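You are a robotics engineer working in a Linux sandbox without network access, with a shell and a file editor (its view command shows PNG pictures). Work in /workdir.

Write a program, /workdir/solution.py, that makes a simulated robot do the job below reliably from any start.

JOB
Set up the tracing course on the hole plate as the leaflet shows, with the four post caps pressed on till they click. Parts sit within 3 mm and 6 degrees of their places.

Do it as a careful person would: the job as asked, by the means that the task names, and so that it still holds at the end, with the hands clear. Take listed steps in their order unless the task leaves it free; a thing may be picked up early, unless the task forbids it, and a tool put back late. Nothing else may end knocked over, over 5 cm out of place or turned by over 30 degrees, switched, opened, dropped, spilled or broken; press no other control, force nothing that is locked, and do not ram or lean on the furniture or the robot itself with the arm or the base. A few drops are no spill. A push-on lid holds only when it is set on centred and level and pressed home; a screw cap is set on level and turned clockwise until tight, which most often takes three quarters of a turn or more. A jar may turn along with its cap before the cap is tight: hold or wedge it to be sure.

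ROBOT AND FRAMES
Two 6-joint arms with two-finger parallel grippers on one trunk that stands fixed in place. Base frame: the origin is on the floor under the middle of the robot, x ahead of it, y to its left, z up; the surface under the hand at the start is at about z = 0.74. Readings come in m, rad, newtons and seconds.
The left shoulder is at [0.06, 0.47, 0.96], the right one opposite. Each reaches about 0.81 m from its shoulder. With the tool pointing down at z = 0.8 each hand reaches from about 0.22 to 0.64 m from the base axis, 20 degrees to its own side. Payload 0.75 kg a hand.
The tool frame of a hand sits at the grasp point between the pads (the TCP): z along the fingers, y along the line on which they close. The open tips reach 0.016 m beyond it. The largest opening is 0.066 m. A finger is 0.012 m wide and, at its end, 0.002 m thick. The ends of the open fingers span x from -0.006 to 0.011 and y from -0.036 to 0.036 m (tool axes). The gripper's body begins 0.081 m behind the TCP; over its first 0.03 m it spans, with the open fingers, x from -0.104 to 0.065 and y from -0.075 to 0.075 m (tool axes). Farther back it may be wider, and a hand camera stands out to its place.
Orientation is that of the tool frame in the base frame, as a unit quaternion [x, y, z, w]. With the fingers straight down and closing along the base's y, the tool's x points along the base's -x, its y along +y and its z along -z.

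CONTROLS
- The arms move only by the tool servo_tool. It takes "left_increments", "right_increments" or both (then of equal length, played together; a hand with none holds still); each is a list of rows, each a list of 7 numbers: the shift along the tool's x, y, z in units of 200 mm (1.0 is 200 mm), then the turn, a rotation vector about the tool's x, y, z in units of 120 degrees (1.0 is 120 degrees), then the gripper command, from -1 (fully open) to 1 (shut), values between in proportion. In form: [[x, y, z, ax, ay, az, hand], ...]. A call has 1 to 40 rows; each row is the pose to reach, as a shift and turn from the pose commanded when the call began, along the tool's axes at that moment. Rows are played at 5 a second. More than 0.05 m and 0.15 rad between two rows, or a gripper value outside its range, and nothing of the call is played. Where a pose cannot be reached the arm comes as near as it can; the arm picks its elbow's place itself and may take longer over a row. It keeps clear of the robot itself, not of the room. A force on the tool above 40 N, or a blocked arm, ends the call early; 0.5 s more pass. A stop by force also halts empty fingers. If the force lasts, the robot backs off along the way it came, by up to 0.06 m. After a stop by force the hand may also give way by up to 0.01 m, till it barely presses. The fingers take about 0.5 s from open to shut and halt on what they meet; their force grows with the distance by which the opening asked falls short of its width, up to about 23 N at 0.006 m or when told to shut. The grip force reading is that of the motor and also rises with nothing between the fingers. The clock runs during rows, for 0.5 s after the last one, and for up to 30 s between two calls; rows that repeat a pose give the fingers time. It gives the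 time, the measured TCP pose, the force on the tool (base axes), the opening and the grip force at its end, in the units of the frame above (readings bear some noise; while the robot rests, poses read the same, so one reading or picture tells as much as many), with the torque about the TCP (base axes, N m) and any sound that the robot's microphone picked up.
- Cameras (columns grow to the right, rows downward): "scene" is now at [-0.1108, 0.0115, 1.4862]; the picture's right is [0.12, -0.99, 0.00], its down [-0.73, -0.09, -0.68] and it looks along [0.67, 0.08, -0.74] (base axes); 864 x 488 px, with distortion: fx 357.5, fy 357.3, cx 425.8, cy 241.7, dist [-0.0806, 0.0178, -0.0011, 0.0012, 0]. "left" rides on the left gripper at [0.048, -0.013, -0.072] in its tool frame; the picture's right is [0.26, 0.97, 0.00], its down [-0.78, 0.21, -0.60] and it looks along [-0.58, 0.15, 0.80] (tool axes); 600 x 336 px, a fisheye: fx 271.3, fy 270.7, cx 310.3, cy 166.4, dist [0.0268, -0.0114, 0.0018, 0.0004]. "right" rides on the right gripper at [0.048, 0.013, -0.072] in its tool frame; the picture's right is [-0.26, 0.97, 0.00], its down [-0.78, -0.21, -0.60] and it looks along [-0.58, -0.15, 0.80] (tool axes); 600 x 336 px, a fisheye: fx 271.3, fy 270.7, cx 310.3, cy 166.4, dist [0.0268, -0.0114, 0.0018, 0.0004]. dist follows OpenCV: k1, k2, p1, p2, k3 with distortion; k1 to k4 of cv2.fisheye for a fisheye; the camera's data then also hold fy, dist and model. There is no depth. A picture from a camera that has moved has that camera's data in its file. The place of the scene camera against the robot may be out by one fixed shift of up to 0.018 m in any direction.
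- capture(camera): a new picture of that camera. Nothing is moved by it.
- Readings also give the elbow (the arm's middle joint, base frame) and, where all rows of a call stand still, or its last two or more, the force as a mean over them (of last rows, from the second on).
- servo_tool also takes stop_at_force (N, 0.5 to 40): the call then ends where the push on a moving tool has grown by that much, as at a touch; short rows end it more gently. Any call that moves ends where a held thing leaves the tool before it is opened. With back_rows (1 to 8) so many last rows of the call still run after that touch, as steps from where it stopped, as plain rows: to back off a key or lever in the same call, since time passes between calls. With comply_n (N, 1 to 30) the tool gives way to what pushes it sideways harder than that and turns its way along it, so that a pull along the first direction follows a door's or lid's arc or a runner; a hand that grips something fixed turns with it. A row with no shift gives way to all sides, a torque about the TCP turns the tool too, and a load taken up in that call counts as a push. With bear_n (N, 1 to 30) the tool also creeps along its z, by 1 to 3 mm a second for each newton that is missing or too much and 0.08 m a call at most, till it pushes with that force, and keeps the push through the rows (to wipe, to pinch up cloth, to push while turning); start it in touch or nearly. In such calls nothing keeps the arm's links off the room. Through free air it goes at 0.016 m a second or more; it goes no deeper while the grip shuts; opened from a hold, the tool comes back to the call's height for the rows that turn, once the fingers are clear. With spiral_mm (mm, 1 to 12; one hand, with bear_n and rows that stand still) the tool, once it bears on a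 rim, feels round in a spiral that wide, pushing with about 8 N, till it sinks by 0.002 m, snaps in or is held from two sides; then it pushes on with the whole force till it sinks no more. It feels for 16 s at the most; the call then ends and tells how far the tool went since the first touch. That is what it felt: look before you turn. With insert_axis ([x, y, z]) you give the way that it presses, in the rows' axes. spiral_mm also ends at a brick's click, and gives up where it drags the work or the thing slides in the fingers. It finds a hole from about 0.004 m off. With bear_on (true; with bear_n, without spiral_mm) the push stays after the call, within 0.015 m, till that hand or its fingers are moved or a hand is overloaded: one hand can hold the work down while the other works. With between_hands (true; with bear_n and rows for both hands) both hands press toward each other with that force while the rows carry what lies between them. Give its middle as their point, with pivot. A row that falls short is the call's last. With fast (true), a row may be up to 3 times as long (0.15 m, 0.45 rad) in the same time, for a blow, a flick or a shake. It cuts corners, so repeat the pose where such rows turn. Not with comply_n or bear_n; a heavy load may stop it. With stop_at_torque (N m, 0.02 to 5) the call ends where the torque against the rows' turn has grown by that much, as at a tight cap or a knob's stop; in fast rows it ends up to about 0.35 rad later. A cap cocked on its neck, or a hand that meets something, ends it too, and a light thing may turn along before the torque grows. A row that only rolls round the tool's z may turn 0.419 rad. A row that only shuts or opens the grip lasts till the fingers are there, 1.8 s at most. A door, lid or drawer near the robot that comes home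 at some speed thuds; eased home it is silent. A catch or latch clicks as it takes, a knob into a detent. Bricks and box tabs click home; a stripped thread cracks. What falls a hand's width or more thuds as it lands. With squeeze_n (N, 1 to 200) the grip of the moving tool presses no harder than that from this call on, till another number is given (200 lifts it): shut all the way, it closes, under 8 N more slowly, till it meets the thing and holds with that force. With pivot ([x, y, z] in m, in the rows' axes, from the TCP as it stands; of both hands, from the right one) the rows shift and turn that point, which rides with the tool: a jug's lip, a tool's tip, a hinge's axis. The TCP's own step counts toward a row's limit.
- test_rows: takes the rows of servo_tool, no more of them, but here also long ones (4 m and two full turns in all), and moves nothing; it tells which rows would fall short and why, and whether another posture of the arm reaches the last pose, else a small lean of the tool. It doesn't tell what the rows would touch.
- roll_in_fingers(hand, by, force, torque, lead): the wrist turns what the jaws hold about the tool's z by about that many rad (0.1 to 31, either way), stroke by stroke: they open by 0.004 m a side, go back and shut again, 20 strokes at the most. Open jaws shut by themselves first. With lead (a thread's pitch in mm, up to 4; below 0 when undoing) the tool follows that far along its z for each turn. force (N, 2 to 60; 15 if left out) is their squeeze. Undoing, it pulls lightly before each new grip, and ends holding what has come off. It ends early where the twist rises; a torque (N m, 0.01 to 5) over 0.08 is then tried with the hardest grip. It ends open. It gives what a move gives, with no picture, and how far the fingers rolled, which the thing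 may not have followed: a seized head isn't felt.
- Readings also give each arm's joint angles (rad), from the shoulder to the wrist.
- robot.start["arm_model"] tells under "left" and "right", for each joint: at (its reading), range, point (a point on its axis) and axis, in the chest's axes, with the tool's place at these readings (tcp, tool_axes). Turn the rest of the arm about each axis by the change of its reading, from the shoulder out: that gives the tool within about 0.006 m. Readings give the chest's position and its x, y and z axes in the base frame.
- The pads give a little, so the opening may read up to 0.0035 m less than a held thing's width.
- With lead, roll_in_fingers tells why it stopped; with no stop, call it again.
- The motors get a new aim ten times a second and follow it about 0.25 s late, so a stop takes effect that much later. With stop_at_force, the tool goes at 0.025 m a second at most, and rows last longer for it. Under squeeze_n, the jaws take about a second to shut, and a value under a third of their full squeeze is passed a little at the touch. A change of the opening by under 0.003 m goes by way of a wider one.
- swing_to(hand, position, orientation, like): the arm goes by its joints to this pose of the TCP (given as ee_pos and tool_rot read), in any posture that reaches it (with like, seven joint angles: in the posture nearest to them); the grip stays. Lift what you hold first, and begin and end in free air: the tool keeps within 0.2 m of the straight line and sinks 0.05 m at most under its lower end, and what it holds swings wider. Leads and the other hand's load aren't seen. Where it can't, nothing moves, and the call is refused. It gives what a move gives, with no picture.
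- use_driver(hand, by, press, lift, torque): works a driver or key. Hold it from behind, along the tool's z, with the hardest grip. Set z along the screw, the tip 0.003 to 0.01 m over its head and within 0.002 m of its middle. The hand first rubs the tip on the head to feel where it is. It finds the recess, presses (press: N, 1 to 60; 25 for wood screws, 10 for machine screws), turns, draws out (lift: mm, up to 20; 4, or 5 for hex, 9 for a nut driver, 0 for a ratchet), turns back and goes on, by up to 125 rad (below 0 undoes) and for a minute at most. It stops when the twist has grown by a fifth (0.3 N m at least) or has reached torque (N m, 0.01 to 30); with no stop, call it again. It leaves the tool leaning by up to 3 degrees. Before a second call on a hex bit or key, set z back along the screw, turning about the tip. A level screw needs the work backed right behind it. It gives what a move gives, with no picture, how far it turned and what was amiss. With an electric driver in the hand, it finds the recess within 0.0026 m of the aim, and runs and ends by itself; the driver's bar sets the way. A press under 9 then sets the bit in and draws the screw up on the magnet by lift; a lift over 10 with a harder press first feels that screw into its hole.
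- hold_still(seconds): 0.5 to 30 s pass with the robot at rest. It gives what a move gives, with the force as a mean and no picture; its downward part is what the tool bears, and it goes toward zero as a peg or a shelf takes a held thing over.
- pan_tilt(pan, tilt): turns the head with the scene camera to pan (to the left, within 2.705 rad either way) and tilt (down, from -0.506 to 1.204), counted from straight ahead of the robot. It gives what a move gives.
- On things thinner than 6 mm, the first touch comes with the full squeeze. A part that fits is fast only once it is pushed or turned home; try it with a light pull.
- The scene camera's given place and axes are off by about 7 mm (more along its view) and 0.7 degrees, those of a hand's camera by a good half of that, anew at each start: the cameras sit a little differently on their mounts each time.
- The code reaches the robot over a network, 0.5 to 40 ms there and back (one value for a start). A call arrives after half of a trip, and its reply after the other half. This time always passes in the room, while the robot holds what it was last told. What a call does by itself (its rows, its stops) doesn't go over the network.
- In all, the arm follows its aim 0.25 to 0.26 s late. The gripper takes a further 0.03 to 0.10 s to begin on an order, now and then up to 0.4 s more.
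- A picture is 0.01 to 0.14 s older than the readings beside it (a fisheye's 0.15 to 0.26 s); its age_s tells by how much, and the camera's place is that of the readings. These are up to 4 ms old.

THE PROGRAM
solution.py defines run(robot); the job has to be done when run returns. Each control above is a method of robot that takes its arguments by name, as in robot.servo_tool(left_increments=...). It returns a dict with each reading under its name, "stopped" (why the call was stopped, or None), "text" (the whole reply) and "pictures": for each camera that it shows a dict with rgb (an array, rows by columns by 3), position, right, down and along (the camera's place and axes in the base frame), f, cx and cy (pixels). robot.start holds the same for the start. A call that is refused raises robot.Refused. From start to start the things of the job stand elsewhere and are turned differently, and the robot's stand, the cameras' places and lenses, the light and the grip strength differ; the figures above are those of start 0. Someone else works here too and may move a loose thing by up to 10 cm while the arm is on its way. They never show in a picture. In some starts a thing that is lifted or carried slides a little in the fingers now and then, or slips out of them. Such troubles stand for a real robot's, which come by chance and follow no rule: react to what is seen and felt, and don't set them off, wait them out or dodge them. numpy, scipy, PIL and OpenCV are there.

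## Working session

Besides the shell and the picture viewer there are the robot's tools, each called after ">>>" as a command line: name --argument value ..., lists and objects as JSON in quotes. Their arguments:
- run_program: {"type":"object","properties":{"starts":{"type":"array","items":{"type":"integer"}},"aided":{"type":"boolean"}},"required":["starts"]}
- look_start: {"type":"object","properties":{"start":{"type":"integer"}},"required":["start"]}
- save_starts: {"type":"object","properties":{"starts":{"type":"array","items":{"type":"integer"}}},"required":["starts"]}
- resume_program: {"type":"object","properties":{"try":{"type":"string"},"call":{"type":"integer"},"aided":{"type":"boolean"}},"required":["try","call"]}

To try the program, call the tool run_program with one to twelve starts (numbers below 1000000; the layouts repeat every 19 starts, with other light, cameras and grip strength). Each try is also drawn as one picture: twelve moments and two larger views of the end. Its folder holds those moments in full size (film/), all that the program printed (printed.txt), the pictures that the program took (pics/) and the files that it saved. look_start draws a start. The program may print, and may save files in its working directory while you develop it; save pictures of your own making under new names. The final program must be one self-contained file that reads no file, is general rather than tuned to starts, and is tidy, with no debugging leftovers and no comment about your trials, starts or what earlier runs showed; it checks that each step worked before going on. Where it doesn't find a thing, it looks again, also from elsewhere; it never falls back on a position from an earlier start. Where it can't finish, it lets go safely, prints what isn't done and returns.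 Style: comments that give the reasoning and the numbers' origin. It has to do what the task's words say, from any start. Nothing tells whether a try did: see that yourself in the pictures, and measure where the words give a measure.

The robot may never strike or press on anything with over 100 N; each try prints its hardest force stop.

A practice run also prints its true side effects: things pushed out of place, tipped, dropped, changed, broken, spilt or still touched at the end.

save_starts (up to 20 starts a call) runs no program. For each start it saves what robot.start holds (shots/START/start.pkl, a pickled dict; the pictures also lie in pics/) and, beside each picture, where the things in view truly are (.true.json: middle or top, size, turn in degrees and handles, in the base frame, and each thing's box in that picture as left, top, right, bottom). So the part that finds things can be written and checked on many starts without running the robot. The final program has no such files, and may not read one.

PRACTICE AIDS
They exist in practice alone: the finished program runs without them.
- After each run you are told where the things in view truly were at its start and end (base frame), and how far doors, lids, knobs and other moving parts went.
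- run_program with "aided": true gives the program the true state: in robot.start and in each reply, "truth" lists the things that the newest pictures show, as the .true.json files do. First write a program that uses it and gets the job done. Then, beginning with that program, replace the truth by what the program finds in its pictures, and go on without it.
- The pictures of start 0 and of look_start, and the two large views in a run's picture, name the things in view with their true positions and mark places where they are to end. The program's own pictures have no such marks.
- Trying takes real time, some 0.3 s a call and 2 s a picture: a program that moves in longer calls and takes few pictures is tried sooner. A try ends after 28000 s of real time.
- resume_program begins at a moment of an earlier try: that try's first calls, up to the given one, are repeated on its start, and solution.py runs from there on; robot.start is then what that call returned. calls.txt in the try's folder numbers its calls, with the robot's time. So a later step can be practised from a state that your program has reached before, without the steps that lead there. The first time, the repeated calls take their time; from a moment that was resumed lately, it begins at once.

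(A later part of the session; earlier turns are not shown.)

View /tmp/g.png

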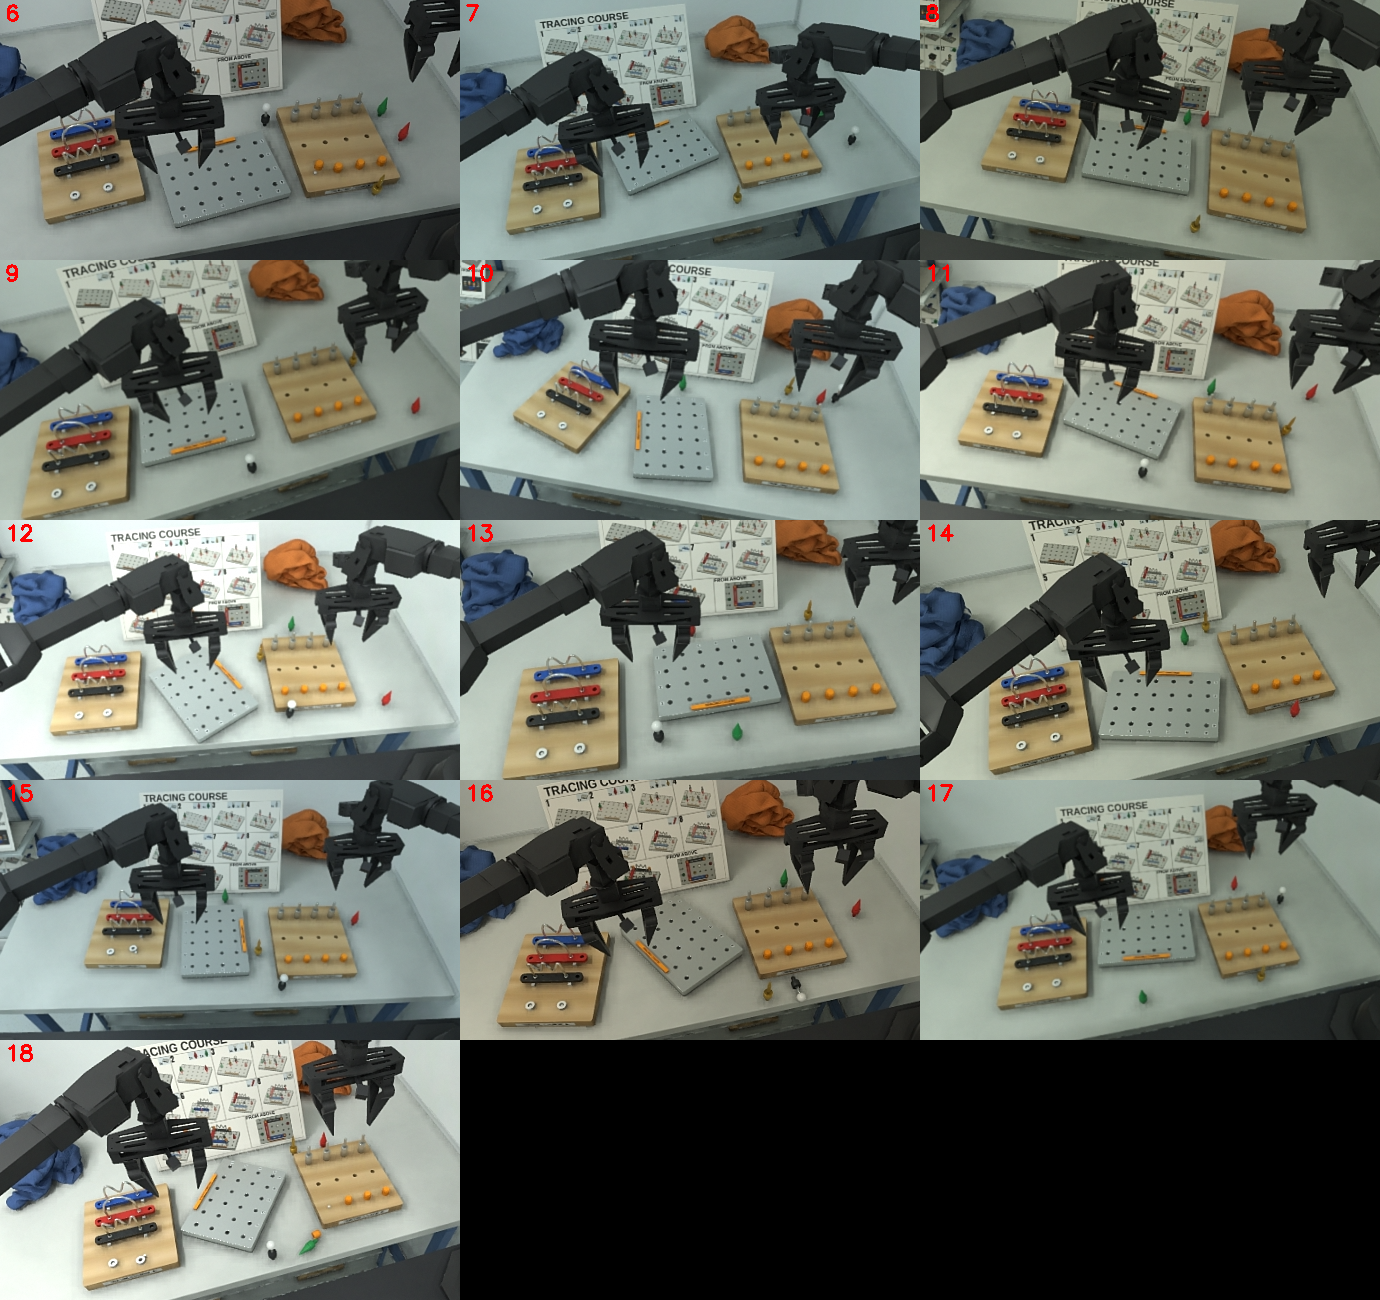

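```bash
mkdir -p /workdir/dev && cd /workdir/dev && cat > base0.py <<'EOF'
import numpy as np, cv2, pickle, time
from scipy.spatial.transform import Rotation as Rot, Slerp

def unit(v):
    v=np.asarray(v,float); return v/np.linalg.norm(v,axis=-1,keepdims=True)
def camR(p): return np.stack([p['right'],p['down'],p['along']],1).astype(float)
def Kof(p): return np.array([[p['f'],0,p['cx']],[0,p['fy'],p['cy']],[0,0,1.]])
def rays_cam(p,uv):
    uv=np.asarray(uv,float).reshape(-1,1,2)
    if p['model']=='fisheye': n=cv2.fisheye.undistortPoints(uv,Kof(p),np.array(p['dist'],float))
    else: n=cv2.undistortPoints(uv,Kof(p),np.array(p['dist'],float))
    n=n.reshape(-1,2); return unit(np.c_[n,np.ones(len(n))])
def on_plane(p,uv,z):
    d=rays_cam(p,uv)@camR(p).T; o=np.array(p['position'])
    return o+d*((z-o[2])/d[:,2])[:,None]
def proj_cam(p,X):
    X=np.asarray(X,float); x,y,z=X[...,0],X[...,1],X[...,2]; k=p['dist']
    if p['model']=='fisheye':
        r=np.hypot(x,y)+1e-12; t=np.arctan2(r,z); t2=t*t
        s=t*(1+t2*(k[0]+t2*(k[1]+t2*(k[2]+t2*k[3]))))/r
        a,b=x*s,y*s
    else:
        x=x/z;y=y/z;r2=x*x+y*y; s=1+r2*(k[0]+r2*(k[1]+r2*k[4]))
        a=x*s+2*k[2]*x*y+k[3]*(r2+2*x*x); b=y*s+k[2]*(r2+2*y*y)+2*k[3]*x*y
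    return np.stack([p['f']*a+p['cx'],p['fy']*b+p['cy']],-1)
def proj(p,X): return proj_cam(p,(np.asarray(X,float)-np.array(p['position']))@camR(p))

def tool_R(yaw=0.,pitch=0.):
    # yaw about base z; pitch>0: fingers point forward
    return Rot.from_euler('z',yaw).as_matrix()@Rot.from_euler('y',-pitch).as_matrix()@np.diag([-1.,1,-1])

class Arm:
    def __init__(s,robot,side):
        s.robot=robot; s.side=side; s.last=robot.start
        s.p=np.array(robot.start[side+'_ee_pos'],float); s.R=Rot.from_quat(robot.start[side+'_tool_rot']).as_matrix(); s.g=-1.
    def pos(s): return np.array(s.last[s.side+'_ee_pos'],float)
    def rot(s): return Rot.from_quat(s.last[s.side+'_tool_rot']).as_matrix()
    def row(s,p,R,g):
        return [*map(float,s.R.T@(p-s.p)/0.2),*map(float,Rot.from_matrix(s.R.T@R).as_rotvec()/np.radians(120)),float(g)]
    def go(s,p=None,R=None,g=None,step=0.04,astep=0.13,hold=0,**kw):
        p=s.p.copy() if p is None else np.array(p,float); R=s.R.copy() if R is None else R; g=s.g if g is None else g
        rv=Rot.from_matrix(s.R.T@R).as_rotvec()
        n=int(max(1,np.ceil(np.linalg.norm(p-s.p)/step),np.ceil(np.linalg.norm(rv)/astep)))
        P=[(s.p+(p-s.p)*i/n, s.R@Rot.from_rotvec(rv*i/n).as_matrix()) for i in range(1,n+1)]
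        P+=[P[-1]]*hold
        while P:
            c,P=P[:40],P[40:]
            s.last=s.robot.servo_tool(**{s.side+'_increments':[s.row(a,b,g) for a,b in c]},**kw)
            s.p,s.R=c[-1]; s.g=g
            if s.last['stopped']: print('STOP',s.last['stopped']); break
        return s.last
EOF
python3 -c "
from base0 import *
d=pickle.load(open('../shots/0/start.pkl','rb'))
p=d['pictures']['scene']
print(on_plane(p,[[470,214],[529,218],[201,306],[728,361]],0.74))
for z in (0.9,0.95,1.0): print(on_plane(p,[[385,106],[532,111]],z))
"
cat > e1.py <<'EOF'
def run(robot):
    L=Arm(robot,'left'); R=Arm(robot,'right')
    r=L.go([0.3,0.35,1.05]); print(r['text']); print(r.keys(), r['pictures'].keys())
    r=robot.capture(camera='scene'); print(r['text'])
    out=[]
    for (x,y,z) in [(0.52,-0.04,1.0),(0.64,0.06,0.96),(0.64,-0.04,0.96),(0.64,-0.14,0.96),(0.62,-0.14,0.87),(0.62,-0.04,0.87),(0.62,0.06,0.87)]:
        r=R.go([x,y,z],tool_R(0.0,0.5),hold=2); print(R.p,R.pos(),r['stopped'])
        r=robot.capture(camera='right'); out.append(r)
    R.go([0.4,-0.2,1.0])
    pickle.dump(out,open('out.pkl','wb'))
EOF
cat base0.py e1.py > ../solution.py
```

```text
[[ 0.69811923 -0.0273812   0.74      ]
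 [ 0.70219708 -0.20632011  0.74      ]
 [ 0.28340786  0.62652114  0.74      ]
 [ 0.28400877 -0.63036467  0.74      ]]
[[ 1.04074783  0.2925229   0.9       ]
 [ 1.06903397 -0.21333175  0.9       ]]
[[ 0.94252641  0.26855302  0.95      ]
 [ 0.96839989 -0.1941547   0.95      ]]
[[ 0.844305    0.24458314  1.        ]
 [ 0.86776581 -0.17497765  1.        ]]
```

```bash
cd /workdir/dev && sed -i 's/\[(0.52,-0.04,1.0),.*\]:/[(0.6,0.0,0.96),(0.72,0.10,0.94),(0.74,0.0,0.94),(0.74,-0.11,0.94),(0.68,-0.12,0.83),(0.68,0.0,0.83),(0.68,0.11,0.83)]:/' e1.py && cat base0.py e1.py > ../solution.py && cat e1.py
```

```text
def run(robot):
    L=Arm(robot,'left'); R=Arm(robot,'right')
    r=L.go([0.3,0.35,1.05]); print(r['text']); print(r.keys(), r['pictures'].keys())
    r=robot.capture(camera='scene'); print(r['text'])
    out=[]
    for (x,y,z) in [(0.6,0.0,0.96),(0.72,0.10,0.94),(0.74,0.0,0.94),(0.74,-0.11,0.94),(0.68,-0.12,0.83),(0.68,0.0,0.83),(0.68,0.11,0.83)]:
        r=R.go([x,y,z],tool_R(0.0,0.5),hold=2); print(R.p,R.pos(),r['stopped'])
        r=robot.capture(camera='right'); out.append(r)
    R.go([0.4,-0.2,1.0])
    pickle.dump(out,open('out.pkl','wb'))
```

>>> run_program --starts '[2]' --aided true

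```text
start 2: the program ran to its end; ended at 16 s after 17 calls; force stops 0; side effects: none; picture: runs/003_start2/film.png
truly, at the start (base frame, m): hole plate middle [0.481, 0.005, 0.753], turned -98.0 degrees; start cone middle [0.63, -0.185, 0.769], turned -139.0 degrees; gauge ball middle [0.641, -0.12, 0.773], turned 104.0 degrees; teach point middle [0.417, -0.404, 0.775], turned -93.0 degrees; finish cone middle [0.331, -0.178, 0.769], turned -169.0 degrees; course post middle [0.565, -0.205, 0.784], turned -90.0 degrees; course post middle [0.565, -0.255, 0.784], turned -90.0 degrees; course post middle [0.565, -0.305, 0.784], turned -90.0 degrees; course post middle [0.565, -0.355, 0.784], turned -90.0 degrees; wave contour middle [0.53, 0.269, 0.801], turned -88.0 degrees; zigzag contour middle [0.421, 0.266, 0.803], turned -88.0 degrees; arch contour middle [0.475, 0.268, 0.806], turned -88.0 degrees; spacer ring middle [0.352, 0.299, 0.766], turned -88.0 degrees; spacer ring middle [0.354, 0.229, 0.766], turned -88.0 degrees; post cap middle [0.405, -0.205, 0.771], turned -90.0 degrees; post cap middle [0.405, -0.255, 0.771], turned -90.0 degrees
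truly, at the end (base frame, m): hole plate middle [0.481, 0.005, 0.753], turned -98.0 degrees; start cone middle [0.63, -0.185, 0.769], turned -139.0 degrees; gauge ball middle [0.641, -0.12, 0.773], turned 104.0 degrees; teach point middle [0.417, -0.404, 0.775], turned -93.0 degrees; finish cone middle [0.331, -0.178, 0.769], turned -169.0 degrees; course post middle [0.565, -0.205, 0.784], turned -90.0 degrees; course post middle [0.565, -0.255, 0.784], turned -90.0 degrees; course post middle [0.565, -0.305, 0.784], turned -90.0 degrees; course post middle [0.565, -0.355, 0.784], turned -90.0 degrees; wave contour middle [0.53, 0.269, 0.801], turned -88.0 degrees; zigzag contour middle [0.421, 0.266, 0.803], turned -88.0 degrees; arch contour middle [0.475, 0.268, 0.806], turned -88.0 degrees; spacer ring middle [0.352, 0.299, 0.766], turned -88.0 degrees; spacer ring middle [0.354, 0.229, 0.766], turned -88.0 degrees; post cap middle [0.405, -0.205, 0.771], turned -90.0 degrees; post cap middle [0.405, -0.255, 0.771], turned -90.0 degrees
t: 2.0
left_ee_pos: [0.2992, 0.3455, 1.0476]
left_tool_rot: [0.002, 1.0, 0.003, -0.006]
left_contact_force: [3.9, -3.5, 2.5]
left_moment: [-0.05, -0.07, 0.08]
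left_opening: 0.0659
left_gripper_force: 0.2
left_joint angles: [0.48, -0.284, 0.0, 1.913, 0.002, 1.527, 0.475]
left_elbow: [0.0372, 0.4805, 1.2672]
right_ee_pos: [0.3464, -0.2946, 1.0034]
right_tool_rot: [-0.002, 1.0, -0.005, -0.009]
right_contact_force: [-0.4, 0.4, 0.0]
right_moment: [0.0, 0.02, 0.0]
right_opening: 0.066
right_gripper_force: 0.1
right_joint angles: [0.55, -0.045, 0.0, 1.815, 0.002, 1.393, 0.545]
right_elbow: [0.0997, -0.4438, 1.2622]
left joints allow a turn about the tool's z of: [3.491, -2.443]
chest position: [-0.0, 0.0002, 0.96]
chest axes: [[1.0, 0.0, 0.0], [0.0, 1.0, 0.0], [0.0, 0.0, 1.0]]
head pan, tilt: [0.11, 0.894]
dict_keys(['stopped', 'text', 't', 'left_ee_pos', 'left_tool_rot', 'left_contact_force', 'left_moment', 'left_opening', 'left_gripper_force', 'left_joint angles', 'left_elbow', 'right_ee_pos', 'right_tool_rot', 'right_contact_force', 'right_moment', 'right_opening', 'right_gripper_force', 'right_joint angles', 'right_elbow', "left joints allow a turn about the tool's z of", 'chest position', 'chest axes', 'head pan, tilt', 'truth', 'pictures']) dict_keys([])
taken
[0.6  0.   0.96] [ 0.541  -0.0715  0.9626] None
[0.72 0.1  0.94] [ 0.5433 -0.0694  0.9584] None
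[ 7.40000000e-01 -1.38777878e-17  9.40000000e-01] [ 0.5555 -0.1733  0.947 ] None
[ 0.74 -0.11  0.94] [ 0.5603 -0.2772  0.9605] None
[ 0.68 -0.12  0.83] [ 0.4885 -0.2905  0.8599] None
[0.68 0.   0.83] [ 0.4846 -0.1707  0.863 ] None
[0.68 0.11 0.83] [ 0.486  -0.0604  0.863 ] None
STOP stopped in row 12 (right hand): the arm was blocked (upper arm on something outside); the commanded pose is now the measured one
```

```bash
cd /workdir/runs/003_start2 && ls . pics film && cat calls.txt | cut -c1-250
```

```text
.:
calls.txt
film
film.png
out.pkl
pics
printed.txt
solution.py

film:
00_0s.png
01_0s.png
02_2s.png
03_2s.png
04_2s.png
05_8s.png
06_8s.png
07_16s.png
08_16s.png
09_16s.png
10_16s.png
11_16s.png

pics:
000_left.json
000_left.png
000_right.json
000_right.png
000_scene.json
000_scene.png
002_scene.json
002_scene.png
004_right.json
004_right.png
006_right.json
006_right.png
008_right.json
008_right.png
011_right.json
011_right.png
013_right.json
013_right.png
015_right.json
015_right.png
017_right.json
017_right.png
1 2.0 s servo_tool
2 2.0 s capture
3 4.3 s servo_tool
4 4.3 s capture
5 5.1 s servo_tool
6 5.1 s capture
7 6.7 s servo_tool
8 6.7 s capture
9 8.3 s servo_tool
10 8.3 s capture
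11 10.1 s servo_tool
12 10.1 s capture
13 11.6 s servo_tool
14 11.7 s capture
15 13.2 s servo_tool
16 13.2 s capture
17 16.4 s servo_tool
```

View /workdir/runs/003_start2/film.png

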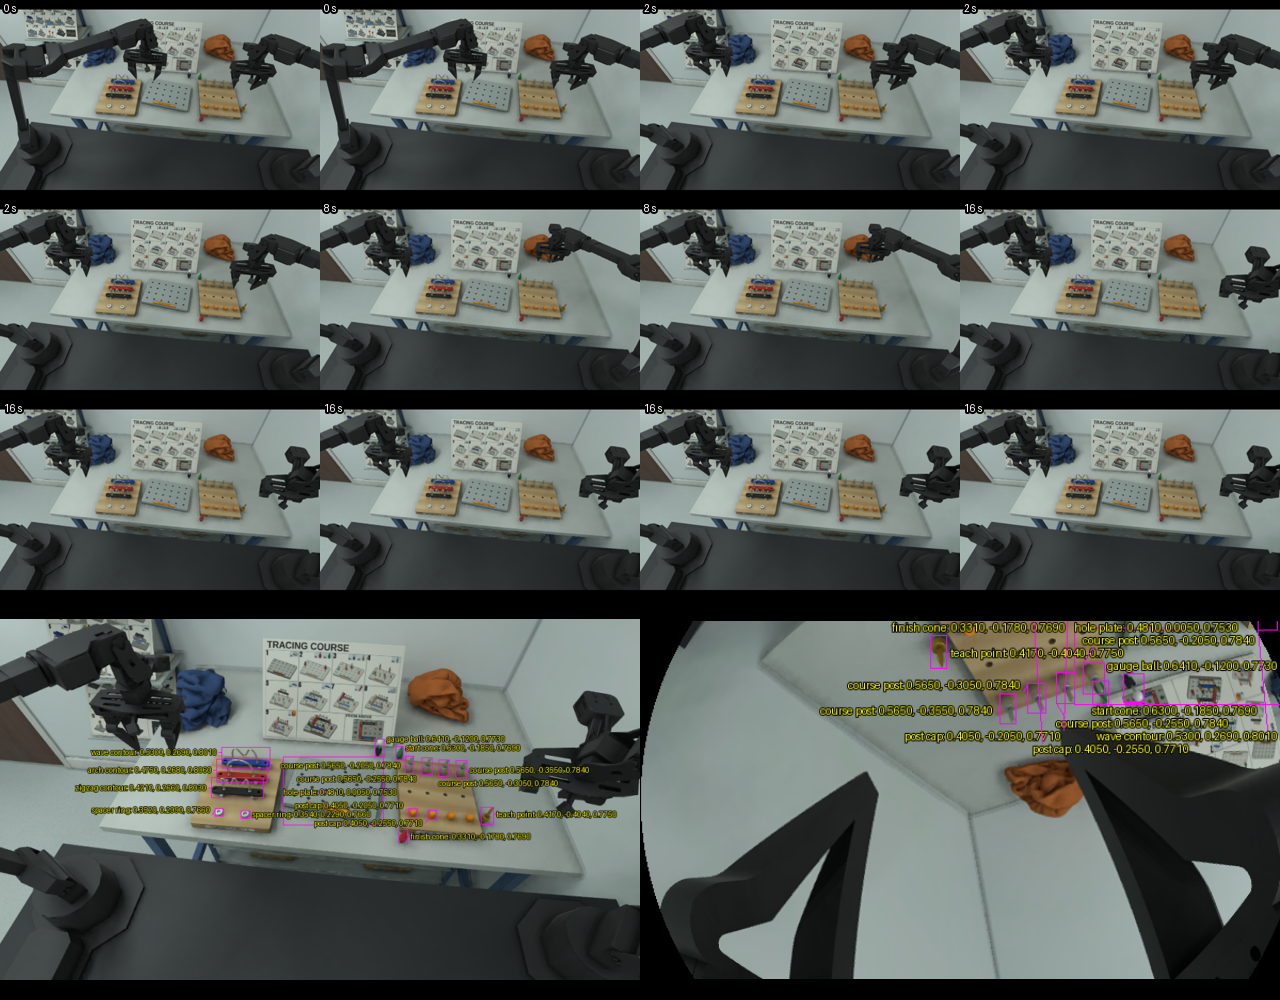

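```bash
cd /workdir/runs/003_start2 && python3 -c "
import cv2,numpy as np
ims=[cv2.rotate(cv2.imread(f'pics/{k:03d}_right.png'),cv2.ROTATE_180) for k in (4,17)]
cv2.imwrite('/tmp/g.png',cv2.resize(np.vstack(ims),None,fx=2,fy=2,interpolation=cv2.INTER_CUBIC))
import pickle
o=pickle.load(open('out.pkl','rb'))
print(o[0].keys())
"
```

```text
dict_keys(['stopped', 'text', 'taken', 'truth', 'pictures'])
```

View /tmp/g.png

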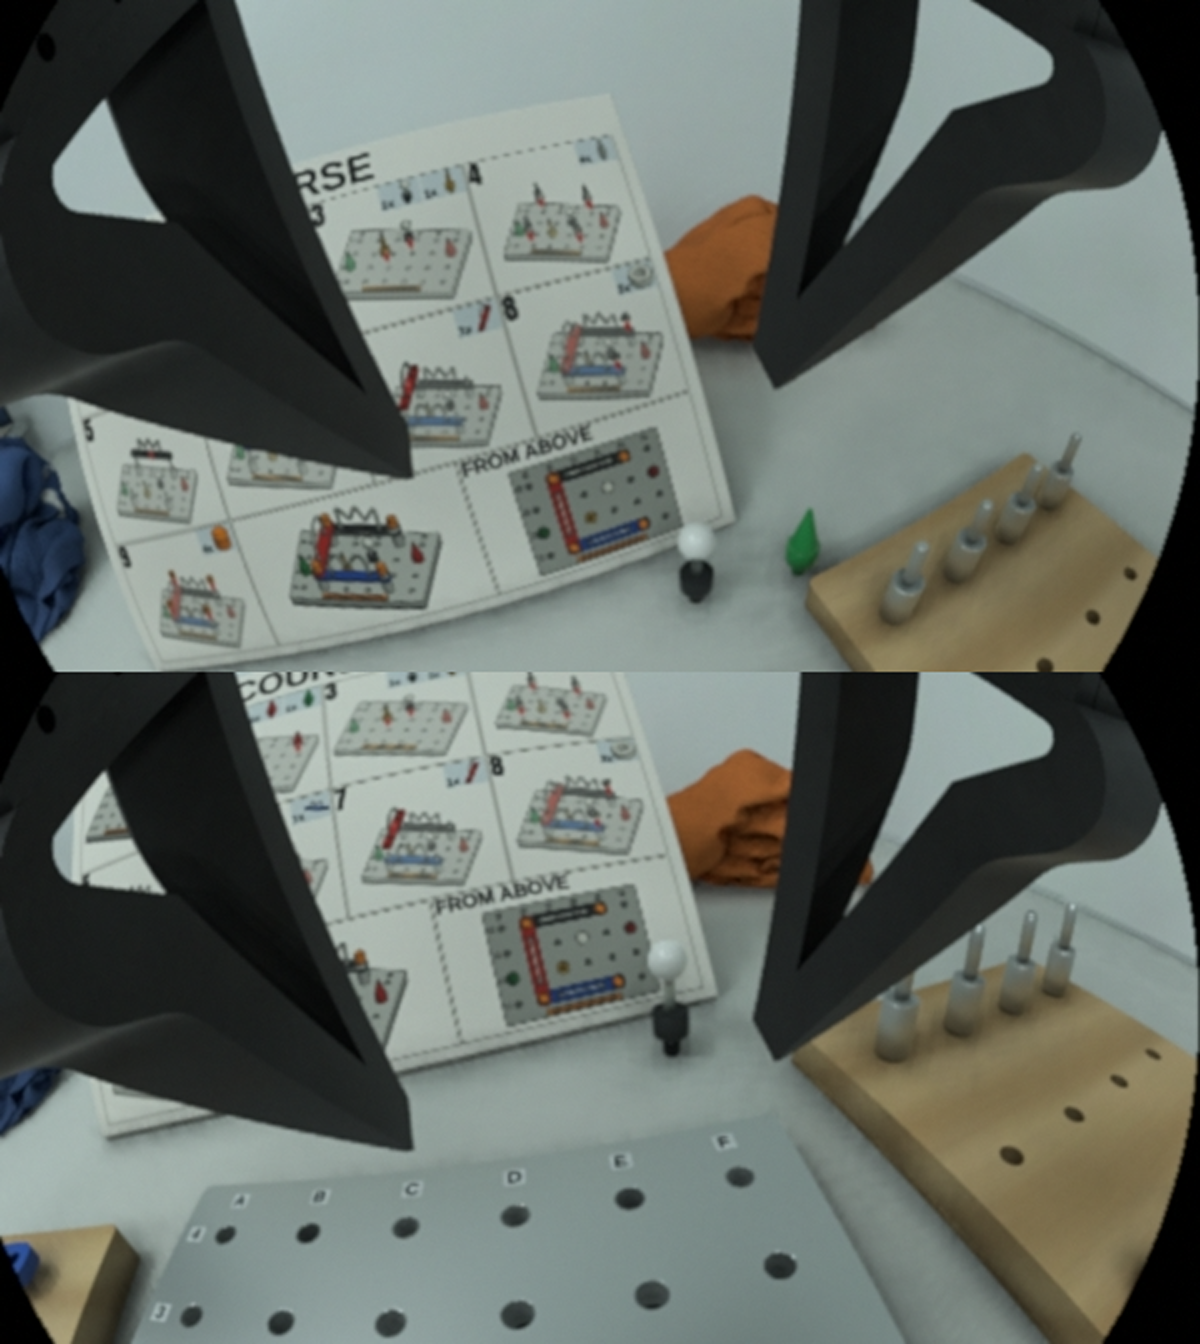

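```bash
cd /workdir/dev && cat > kin_an.py <<'EOF'
from base0 import *
np.set_printoptions(precision=4,suppress=True,linewidth=150)
for s in (0,1,5):
  d=pickle.load(open(f'../shots/{s}/start.pkl','rb'))
  for side in ('left','right'):
    m=d['arm_model'][side]
    P=np.array(m['point']);A=np.array(m['axis']);q=np.array(m['at']);tcp=np.array(m['tcp']);T=np.array(m['tool_axes']).T
    P=np.vstack([P,tcp])
    for j in range(7):
        if j==2: continue
        R=Rot.from_rotvec(-q[j]*unit(A[j])).as_matrix()
        P[j+1:]=(P[j+1:]-P[j])@R.T+P[j]; A[j+1:]=A[j+1:]@R.T; T=R@T
    print(s,side);
    if s==0: print(np.c_[P[:7],A],P[7],'\n',T, m['range'])
    else: print(P[3:].ravel())
    print(np.array(d[side+'_ee_pos'])-d['chest position']-tcp, d['chest position'])
EOF
python3 kin_an.py
```

```text
0 left
[[ 0.06    0.47   -0.048   0.      0.     -1.    ]
 [ 0.06    0.47   -0.      0.      1.      0.    ]
 [ 0.06    0.47   -0.      0.      0.      0.    ]
 [ 0.1195  0.47    0.3     0.      1.     -0.    ]
 [ 0.1196  0.47    0.5    -0.      0.     -1.    ]
 [ 0.1196  0.47    0.6     0.0001  1.      0.    ]
 [ 0.1196  0.4699  0.7048 -0.      0.     -1.    ]] [0.1195 0.47   0.7998] 
 [[ 1.      0.0009 -0.0008]
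 [-0.001   1.0001 -0.    ]
 [ 0.0007 -0.      1.    ]] [[-3.05433, 3.05433], [-1.81514, 1.22173], [0.0, 0.0], [0.03491, 3.10669], [-3.05433, 3.05433], [-1.8326, 2.19911], [-3.05433, 3.05433]]
[ 0.  0. -0.] [-0.0, -0.0, 0.9599]
0 right
[[ 0.06   -0.47   -0.0481  0.      0.      1.    ]
 [ 0.06   -0.47    0.     -0.0001  1.      0.    ]
 [ 0.06   -0.47    0.      0.      0.      0.    ]
 [ 0.1196 -0.47    0.3    -0.0001  1.      0.    ]
 [ 0.1197 -0.47    0.5     0.0001 -0.      1.    ]
 [ 0.1196 -0.47    0.6     0.      1.      0.    ]
 [ 0.1197 -0.47    0.7048  0.      0.0001  1.    ]] [ 0.1196 -0.47    0.7998] 
 [[ 1.     -0.0007 -0.0008]
 [ 0.0007  1.      0.0001]
 [ 0.0009  0.      1.    ]] [[-3.05433, 3.05433], [-1.81514, 1.22173], [0.0, 0.0], [0.03491, 3.10669], [-3.05433, 3.05433], [-1.8326, 2.19911], [-3.05433, 3.05433]]
[0.0001 0.     0.0003] [-0.0, -0.0, 0.9599]
1 left
[0.1196 0.47   0.3    0.1195 0.47   0.4999 0.1195 0.47   0.6    0.1196 0.47   0.7048 0.1195 0.47   0.7998]
[0.0002 0.0003 0.    ] [-0.0002, -0.0001, 0.9601]
1 right
[ 0.1195 -0.47    0.3     0.1194 -0.47    0.5     0.1194 -0.47    0.6     0.1195 -0.47    0.7047  0.1194 -0.47    0.7998]
[ 0.0002  0.0001 -0.0001] [-0.0002, -0.0001, 0.9601]
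5 left
[0.1196 0.47   0.3    0.1196 0.47   0.5    0.1196 0.47   0.6    0.1195 0.47   0.7047 0.1194 0.47   0.7997]
[-0.0001 -0.0002  0.    ] [-0.0, -0.0, 0.96]
5 right
[ 0.1195 -0.47    0.3     0.1196 -0.47    0.5     0.1196 -0.47    0.6     0.1196 -0.47    0.7048  0.1196 -0.47    0.7998]
[ 0.      0.0001 -0.0001] [-0.0, -0.0, 0.96]
```

```bash
cd /workdir/dev && cat >> base0.py <<'EOF'

def Ry(a): c,s=np.cos(a),np.sin(a); return np.array([[c,0,s],[0,1,0],[-s,0,c]])
def Rz(a): c,s=np.cos(a),np.sin(a); return np.array([[c,-s,0],[s,c,0],[0,0,1]])
def Rx(a): c,s=np.cos(a),np.sin(a); return np.array([[1,0,0],[0,c,-s],[0,s,c]])
SG={'left':-1.,'right':1.}
def shoulder(side): return np.array([0.06,-0.47*SG[side],0.96])
def fk(side,q):
    g=SG[side]; R=Rz(g*q[0])@Ry(q[1]); e=shoulder(side)+R@[0.0595,0,0.3]
    R=R@Ry(q[3]); w=e+R@[0,0,0.3]; R=R@Rz(g*q[4])@Ry(q[5])@Rz(g*q[6])
    return w+R[:,2]*0.1998,R
def ik(side,p,R,margin=0.006):
    g=SG[side]; w=np.asarray(p)-R[:,2]*0.1998-shoulder(side)
    d=np.linalg.norm(w); a=np.hypot(0.0595,0.3); b=0.3; off=np.arctan2(0.0595,0.3)
    if d>a+b-margin or d<0.12: return None
    q0=np.arctan2(w[1],w[0]); bend=np.arccos((d*d-a*a-b*b)/(2*a*b))
    q1=np.arctan2(np.hypot(w[0],w[1]),w[2])-np.arctan2(b*np.sin(bend),a+b*np.cos(bend))-off
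    q3=bend+off
    W=(Rz(q0)@Ry(q1+q3)).T@R
    q5=np.arccos(np.clip(W[2,2],-1,1)); q4=np.arctan2(W[1,2],W[0,2]); q6=np.arctan2(W[2,1],-W[2,0])
    if abs(q4)>np.pi/2+0.3:
        q5=-q5; q4-=np.sign(q4)*np.pi; q6-=np.sign(q6)*np.pi
    q=np.array([g*q0,q1,0,q3,g*q4,q5,g*q6])
    if not(-1.78<q1<1.2 and -1.8<q5<2.17 and abs(q6)<3.0): return None
    return q
def cam_in_tool(side):
    g=SG[side]
    M=np.array([[-0.26*g,0.97,0],[-0.78,-0.21*g,-0.60],[-0.58,-0.15*g,0.80]]).T
    u,_,v=np.linalg.svd(M); return np.array([0.048,0.013*g,-0.072]),u@v
def look_pose(side,target,direction,dist,zmin=0.8,prefer=None):
    c,C=cam_in_tool(side); best=None
    a=unit(direction); r0=unit(np.cross(a,[0.013,0.01,1.])); 
    for roll in np.radians(np.arange(0,360,10)):
        r=Rot.from_rotvec(a*roll).apply(r0); Rc=np.stack([r,np.cross(a,r),a],1)
        R=Rc@C.T; p=np.asarray(target)-a*dist-R@c
        q=ik(side,p,R,0.012)
        if q is None or abs(q[5])<0.2: continue
        body=np.array([[x,y,z] for x in(-0.104,0.065) for y in(-.075,.075) for z in(-0.081,-0.11)]+[[0,0.036,0.016],[0,-0.036,0.016]])@R.T+p
        if body[:,2].min()<zmin: continue
        cost=abs(q[6])*0.3+abs(q[4])*0.5
        if best is None or cost<best[0]: best=(cost,p,R,q)
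    return best and best[1:]
def swing(arm,p,R,q=None):
    kw={} if q is None else {'like':[float(v) for v in q]}
    arm.last=arm.robot.swing_to(hand=arm.side,position=[float(v) for v in p],orientation=[float(v) for v in Rot.from_matrix(R).as_quat()],**kw)
    arm.p=np.array(p,float); arm.R=R
    return arm.last
EOF
python3 -c "
from base0 import *
np.set_printoptions(precision=3,suppress=True,linewidth=150)
d=pickle.load(open('../shots/2/start.pkl','rb'))
for s in SG:
    q=d[s+'_joint angles']; p,R=fk(s,q); print(p,d[s+'_ee_pos'],ik(s,p,R),q)
import json
p=json.load(open('../runs/003_start2/pics/002_scene.json'))
im=cv2.imread('../runs/003_start2/pics/002_scene.png'); cv2.imwrite('/tmp/g.png',cv2.resize(im[:250,300:620],None,fx=4,fy=4,interpolation=cv2.INTER_CUBIC))
print(on_plane(p,[[357,166],[531,171]],0.74))
for z in (0.95,1.0): print(on_plane(p,[[355,26],[546,36]],z))
"
```

```text
[0.339 0.096 1.017] [0.3397, 0.0968, 1.0174] [0.929 0.4   0.    1.159 0.002 1.609 0.922] [0.929, 0.4, 0.0, 1.159, 0.002, 1.609, 0.922]
[ 0.346 -0.294  1.003] [0.3464, -0.2946, 1.0034] [ 0.55  -0.045  0.     1.815  0.002  1.393  0.545] [0.55, -0.045, 0.0, 1.815, 0.002, 1.393, 0.545]
[[ 0.699  0.273  0.74 ]
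 [ 0.729 -0.158  0.74 ]]
[[ 1.006  0.32   0.95 ]
 [ 1.007 -0.171  0.95 ]]
[[ 0.9    0.291  1.   ]
 [ 0.901 -0.154  1.   ]]
```

View /tmp/g.png

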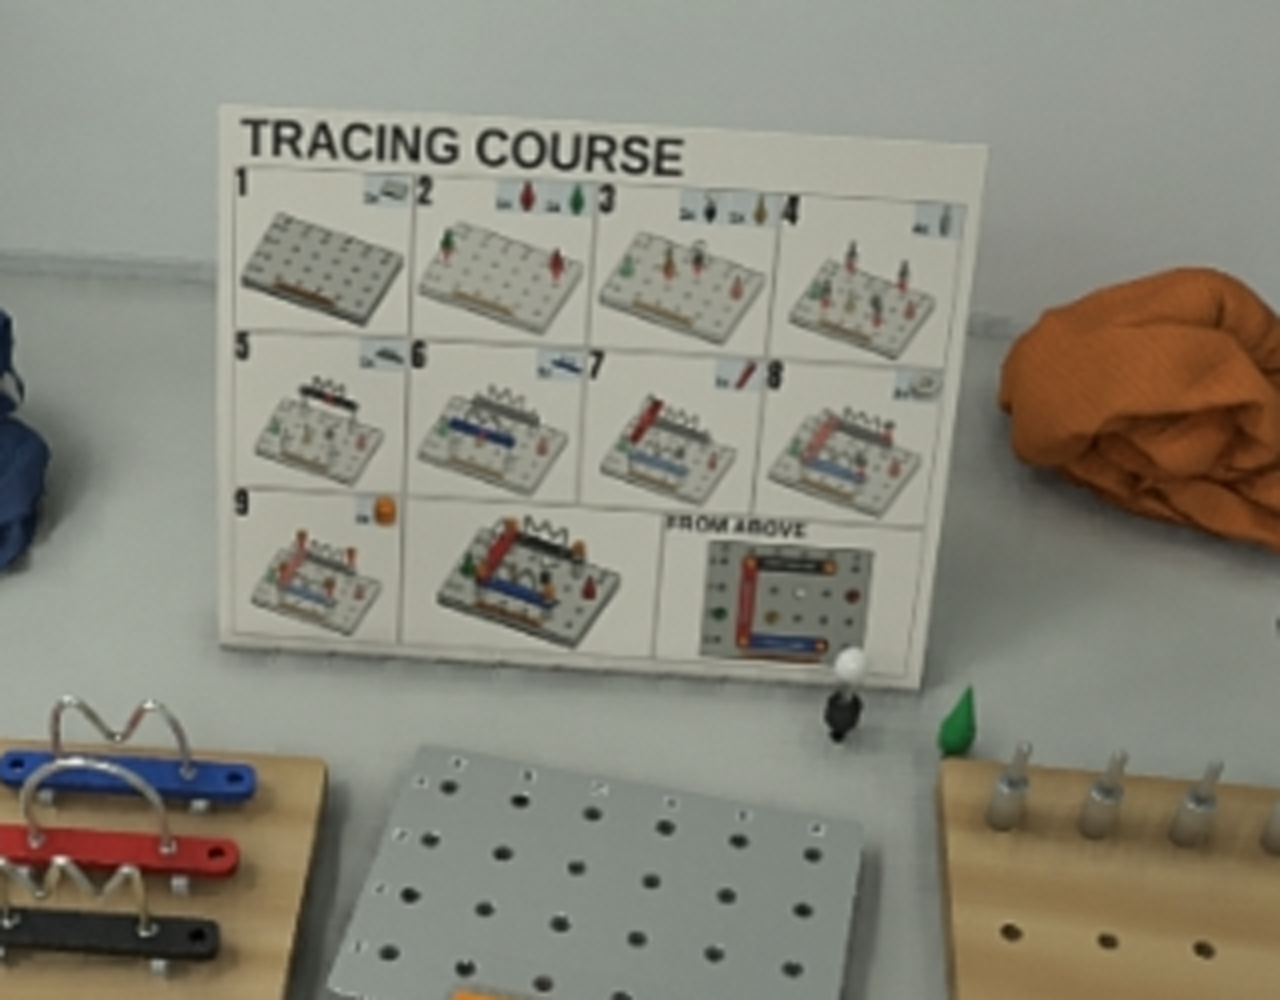

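```bash
cd /workdir/dev && cat > e1.py <<'EOF'
def run(robot):
    A={s:Arm(robot,s) for s in SG}
    out=[]
    def home(s):
        p=np.array([0.3,-0.38*SG[s],1.05]); R=tool_R(0.3*SG[s]); swing(A[s],p,R,ik(s,p,R))
    home('left'); home('right')
    BL=np.array([0.70,0.273,0.74]);BR=np.array([0.729,-0.158,0.74]);up=np.array([0.175,0.01,0.27])
    n=unit(np.cross(BR-BL,up)); n=-n if n[0]<0 else n
    def shot(s,t,d,dist,zmin):
        for dd in np.arange(dist,0.3,0.01):
            r=look_pose(s,t,d,dd,zmin)
            if r: break
        else: print('no pose',t); return
        try: swing(A[s],*r)
        except robot.Refused as e: print('refused',e); return
        c=robot.capture(camera=s); out.append((s,A[s].last,c)); print(len(out)-1,s,t,dd,r[0],A[s].pos(),A[s].last['stopped'])
    for s,L in (('right',[(0.62,0.75),(0.86,0.75),(0.86,0.45),(0.62,0.45),(0.8,0.17)]),('left',[(0.14,0.75),(0.38,0.75),(0.38,0.45),(0.14,0.45),(0.14,0.17),(0.42,0.17)])):
        for u,v in L:
            shot(s,BL+(BR-BL)*u+up*v,n if v>0.2 else unit(n+[0,0,-0.4]),0.125,0.83 if v>0.2 else 0.815)
        home(s)
    pickle.dump(out,open('out.pkl','wb'))
EOF
cat base0.py e1.py > ../solution.py
```

```text
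(no output)
```

>>> run_program --starts '[2]'

```text
start 2: the program ran to its end; ended at 27 s after 26 calls; force stops 0; side effects: none; picture: runs/004_start2/film.png
truly, at the start (base frame, m): hole plate middle [0.481, 0.005, 0.753], turned -98.0 degrees; start cone middle [0.63, -0.185, 0.769], turned -139.0 degrees; gauge ball middle [0.641, -0.12, 0.773], turned 104.0 degrees; teach point middle [0.417, -0.404, 0.775], turned -93.0 degrees; finish cone middle [0.331, -0.178, 0.769], turned -169.0 degrees; course post middle [0.565, -0.205, 0.784], turned -90.0 degrees; course post middle [0.565, -0.255, 0.784], turned -90.0 degrees; course post middle [0.565, -0.305, 0.784], turned -90.0 degrees; course post middle [0.565, -0.355, 0.784], turned -90.0 degrees; wave contour middle [0.53, 0.269, 0.801], turned -88.0 degrees; zigzag contour middle [0.421, 0.266, 0.803], turned -88.0 degrees; arch contour middle [0.475, 0.268, 0.806], turned -88.0 degrees; spacer ring middle [0.352, 0.299, 0.766], turned -88.0 degrees; spacer ring middle [0.354, 0.229, 0.766], turned -88.0 degrees; post cap middle [0.405, -0.205, 0.771], turned -90.0 degrees; post cap middle [0.405, -0.255, 0.771], turned -90.0 degrees
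truly, at the end (base frame, m): hole plate middle [0.481, 0.005, 0.753], turned -98.0 degrees; start cone middle [0.63, -0.185, 0.769], turned -139.0 degrees; gauge ball middle [0.641, -0.12, 0.773], turned 104.0 degrees; teach point middle [0.417, -0.404, 0.775], turned -93.0 degrees; finish cone middle [0.331, -0.178, 0.769], turned -169.0 degrees; course post middle [0.565, -0.205, 0.784], turned -90.0 degrees; course post middle [0.565, -0.255, 0.784], turned -90.0 degrees; course post middle [0.565, -0.305, 0.784], turned -90.0 degrees; course post middle [0.565, -0.355, 0.784], turned -90.0 degrees; wave contour middle [0.53, 0.269, 0.801], turned -88.0 degrees; zigzag contour middle [0.421, 0.266, 0.803], turned -88.0 degrees; arch contour middle [0.475, 0.268, 0.806], turned -88.0 degrees; spacer ring middle [0.352, 0.299, 0.766], turned -88.0 degrees; spacer ring middle [0.354, 0.229, 0.766], turned -88.0 degrees; post cap middle [0.405, -0.205, 0.771], turned -90.0 degrees; post cap middle [0.405, -0.255, 0.771], turned -90.0 degrees
0 right [0.84923 0.01328 0.9425 ] 0.29500000000000015 [0.67656079 0.00401185 1.05734106] [0.678  0.0027 1.0372] None
1 right [ 0.85619 -0.09016  0.9425 ] 0.21500000000000008 [ 0.75070127 -0.09532284  1.01409477] [ 0.7493 -0.0922  1.0025] None
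2 right [ 0.80369 -0.09316  0.8615 ] 0.17500000000000004 [ 0.73029206 -0.0948946   0.90930932] [ 0.7289 -0.0942  0.8979] None
3 right [0.79673 0.01028 0.8615 ] 0.2350000000000001 [0.67311995 0.00516686 0.94197933] [0.6685 0.0036 0.9013] None
4 right [ 0.75295 -0.0701   0.7859 ] 0.19500000000000006 [ 0.68117909 -0.07174668  0.86605231] [ 0.6825 -0.0763  0.8564] None
5 left [0.83531 0.22016 0.9425 ] 0.125 [0.80541718 0.21626914 0.9651241 ] [0.802  0.2112 0.952 ] None
6 left [0.84227 0.11672 0.9425 ] 0.19500000000000006 [0.75362639 0.10845316 1.00293293] [0.7536 0.1074 0.9621] None
7 left [0.78977 0.11372 0.8615 ] 0.15500000000000003 [0.73327207 0.10672717 0.89800904] [0.7296 0.1058 0.8842] None
8 left [0.78281 0.21716 0.8615 ] 0.125 [0.75081679 0.21212054 0.88077713] [0.7485 0.219  0.8626] None
9 left [0.73381 0.21436 0.7859 ] 0.17500000000000004 [0.67424487 0.20811179 0.84984492] [0.6697 0.2103 0.8211] None
10 left [0.74193 0.09368 0.7859 ] 0.18500000000000005 [0.67685933 0.08621335 0.85826809] [0.672  0.0846 0.8453] None
```

```bash
cd /workdir/dev && cat > leaf.py <<'EOF'
from base0 import *
o=pickle.load(open('../runs/004_start2/out.pkl','rb'))
BL=np.array([0.70,0.273,0.74]);BR=np.array([0.729,-0.158,0.74]);up=np.array([0.175,0.01,0.27])
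UV=[(0.62,0.75),(0.86,0.75),(0.86,0.45),(0.62,0.45),(0.8,0.17),(0.14,0.75),(0.38,0.75),(0.38,0.45),(0.14,0.45),(0.14,0.17),(0.42,0.17)]
ims=[]
for (s,_,c),(u,v) in zip(o,UV):
    p=c['pictures'][s]
    a,b=np.meshgrid(np.linspace(-0.085,0.085,560),np.linspace(0.07,-0.07,460))
    X=BL+(BR-BL)*u+up*v+a[...,None]*unit(BR-BL)+b[...,None]*unit(up)
    m=proj(p,X).astype(np.float32)
    ims.append(cv2.remap(p['rgb'][...,::-1],m[...,0],m[...,1],cv2.INTER_CUBIC))
order=[5,6,0,1,8,7,3,2,9,10,4,4]
g=np.vstack([np.hstack([ims[k] for k in order[3*i:3*i+3]]) for i in range(4)])
cv2.imwrite('/tmp/g.png',g)
EOF
python3 leaf.py
```

```text
(no output)
```

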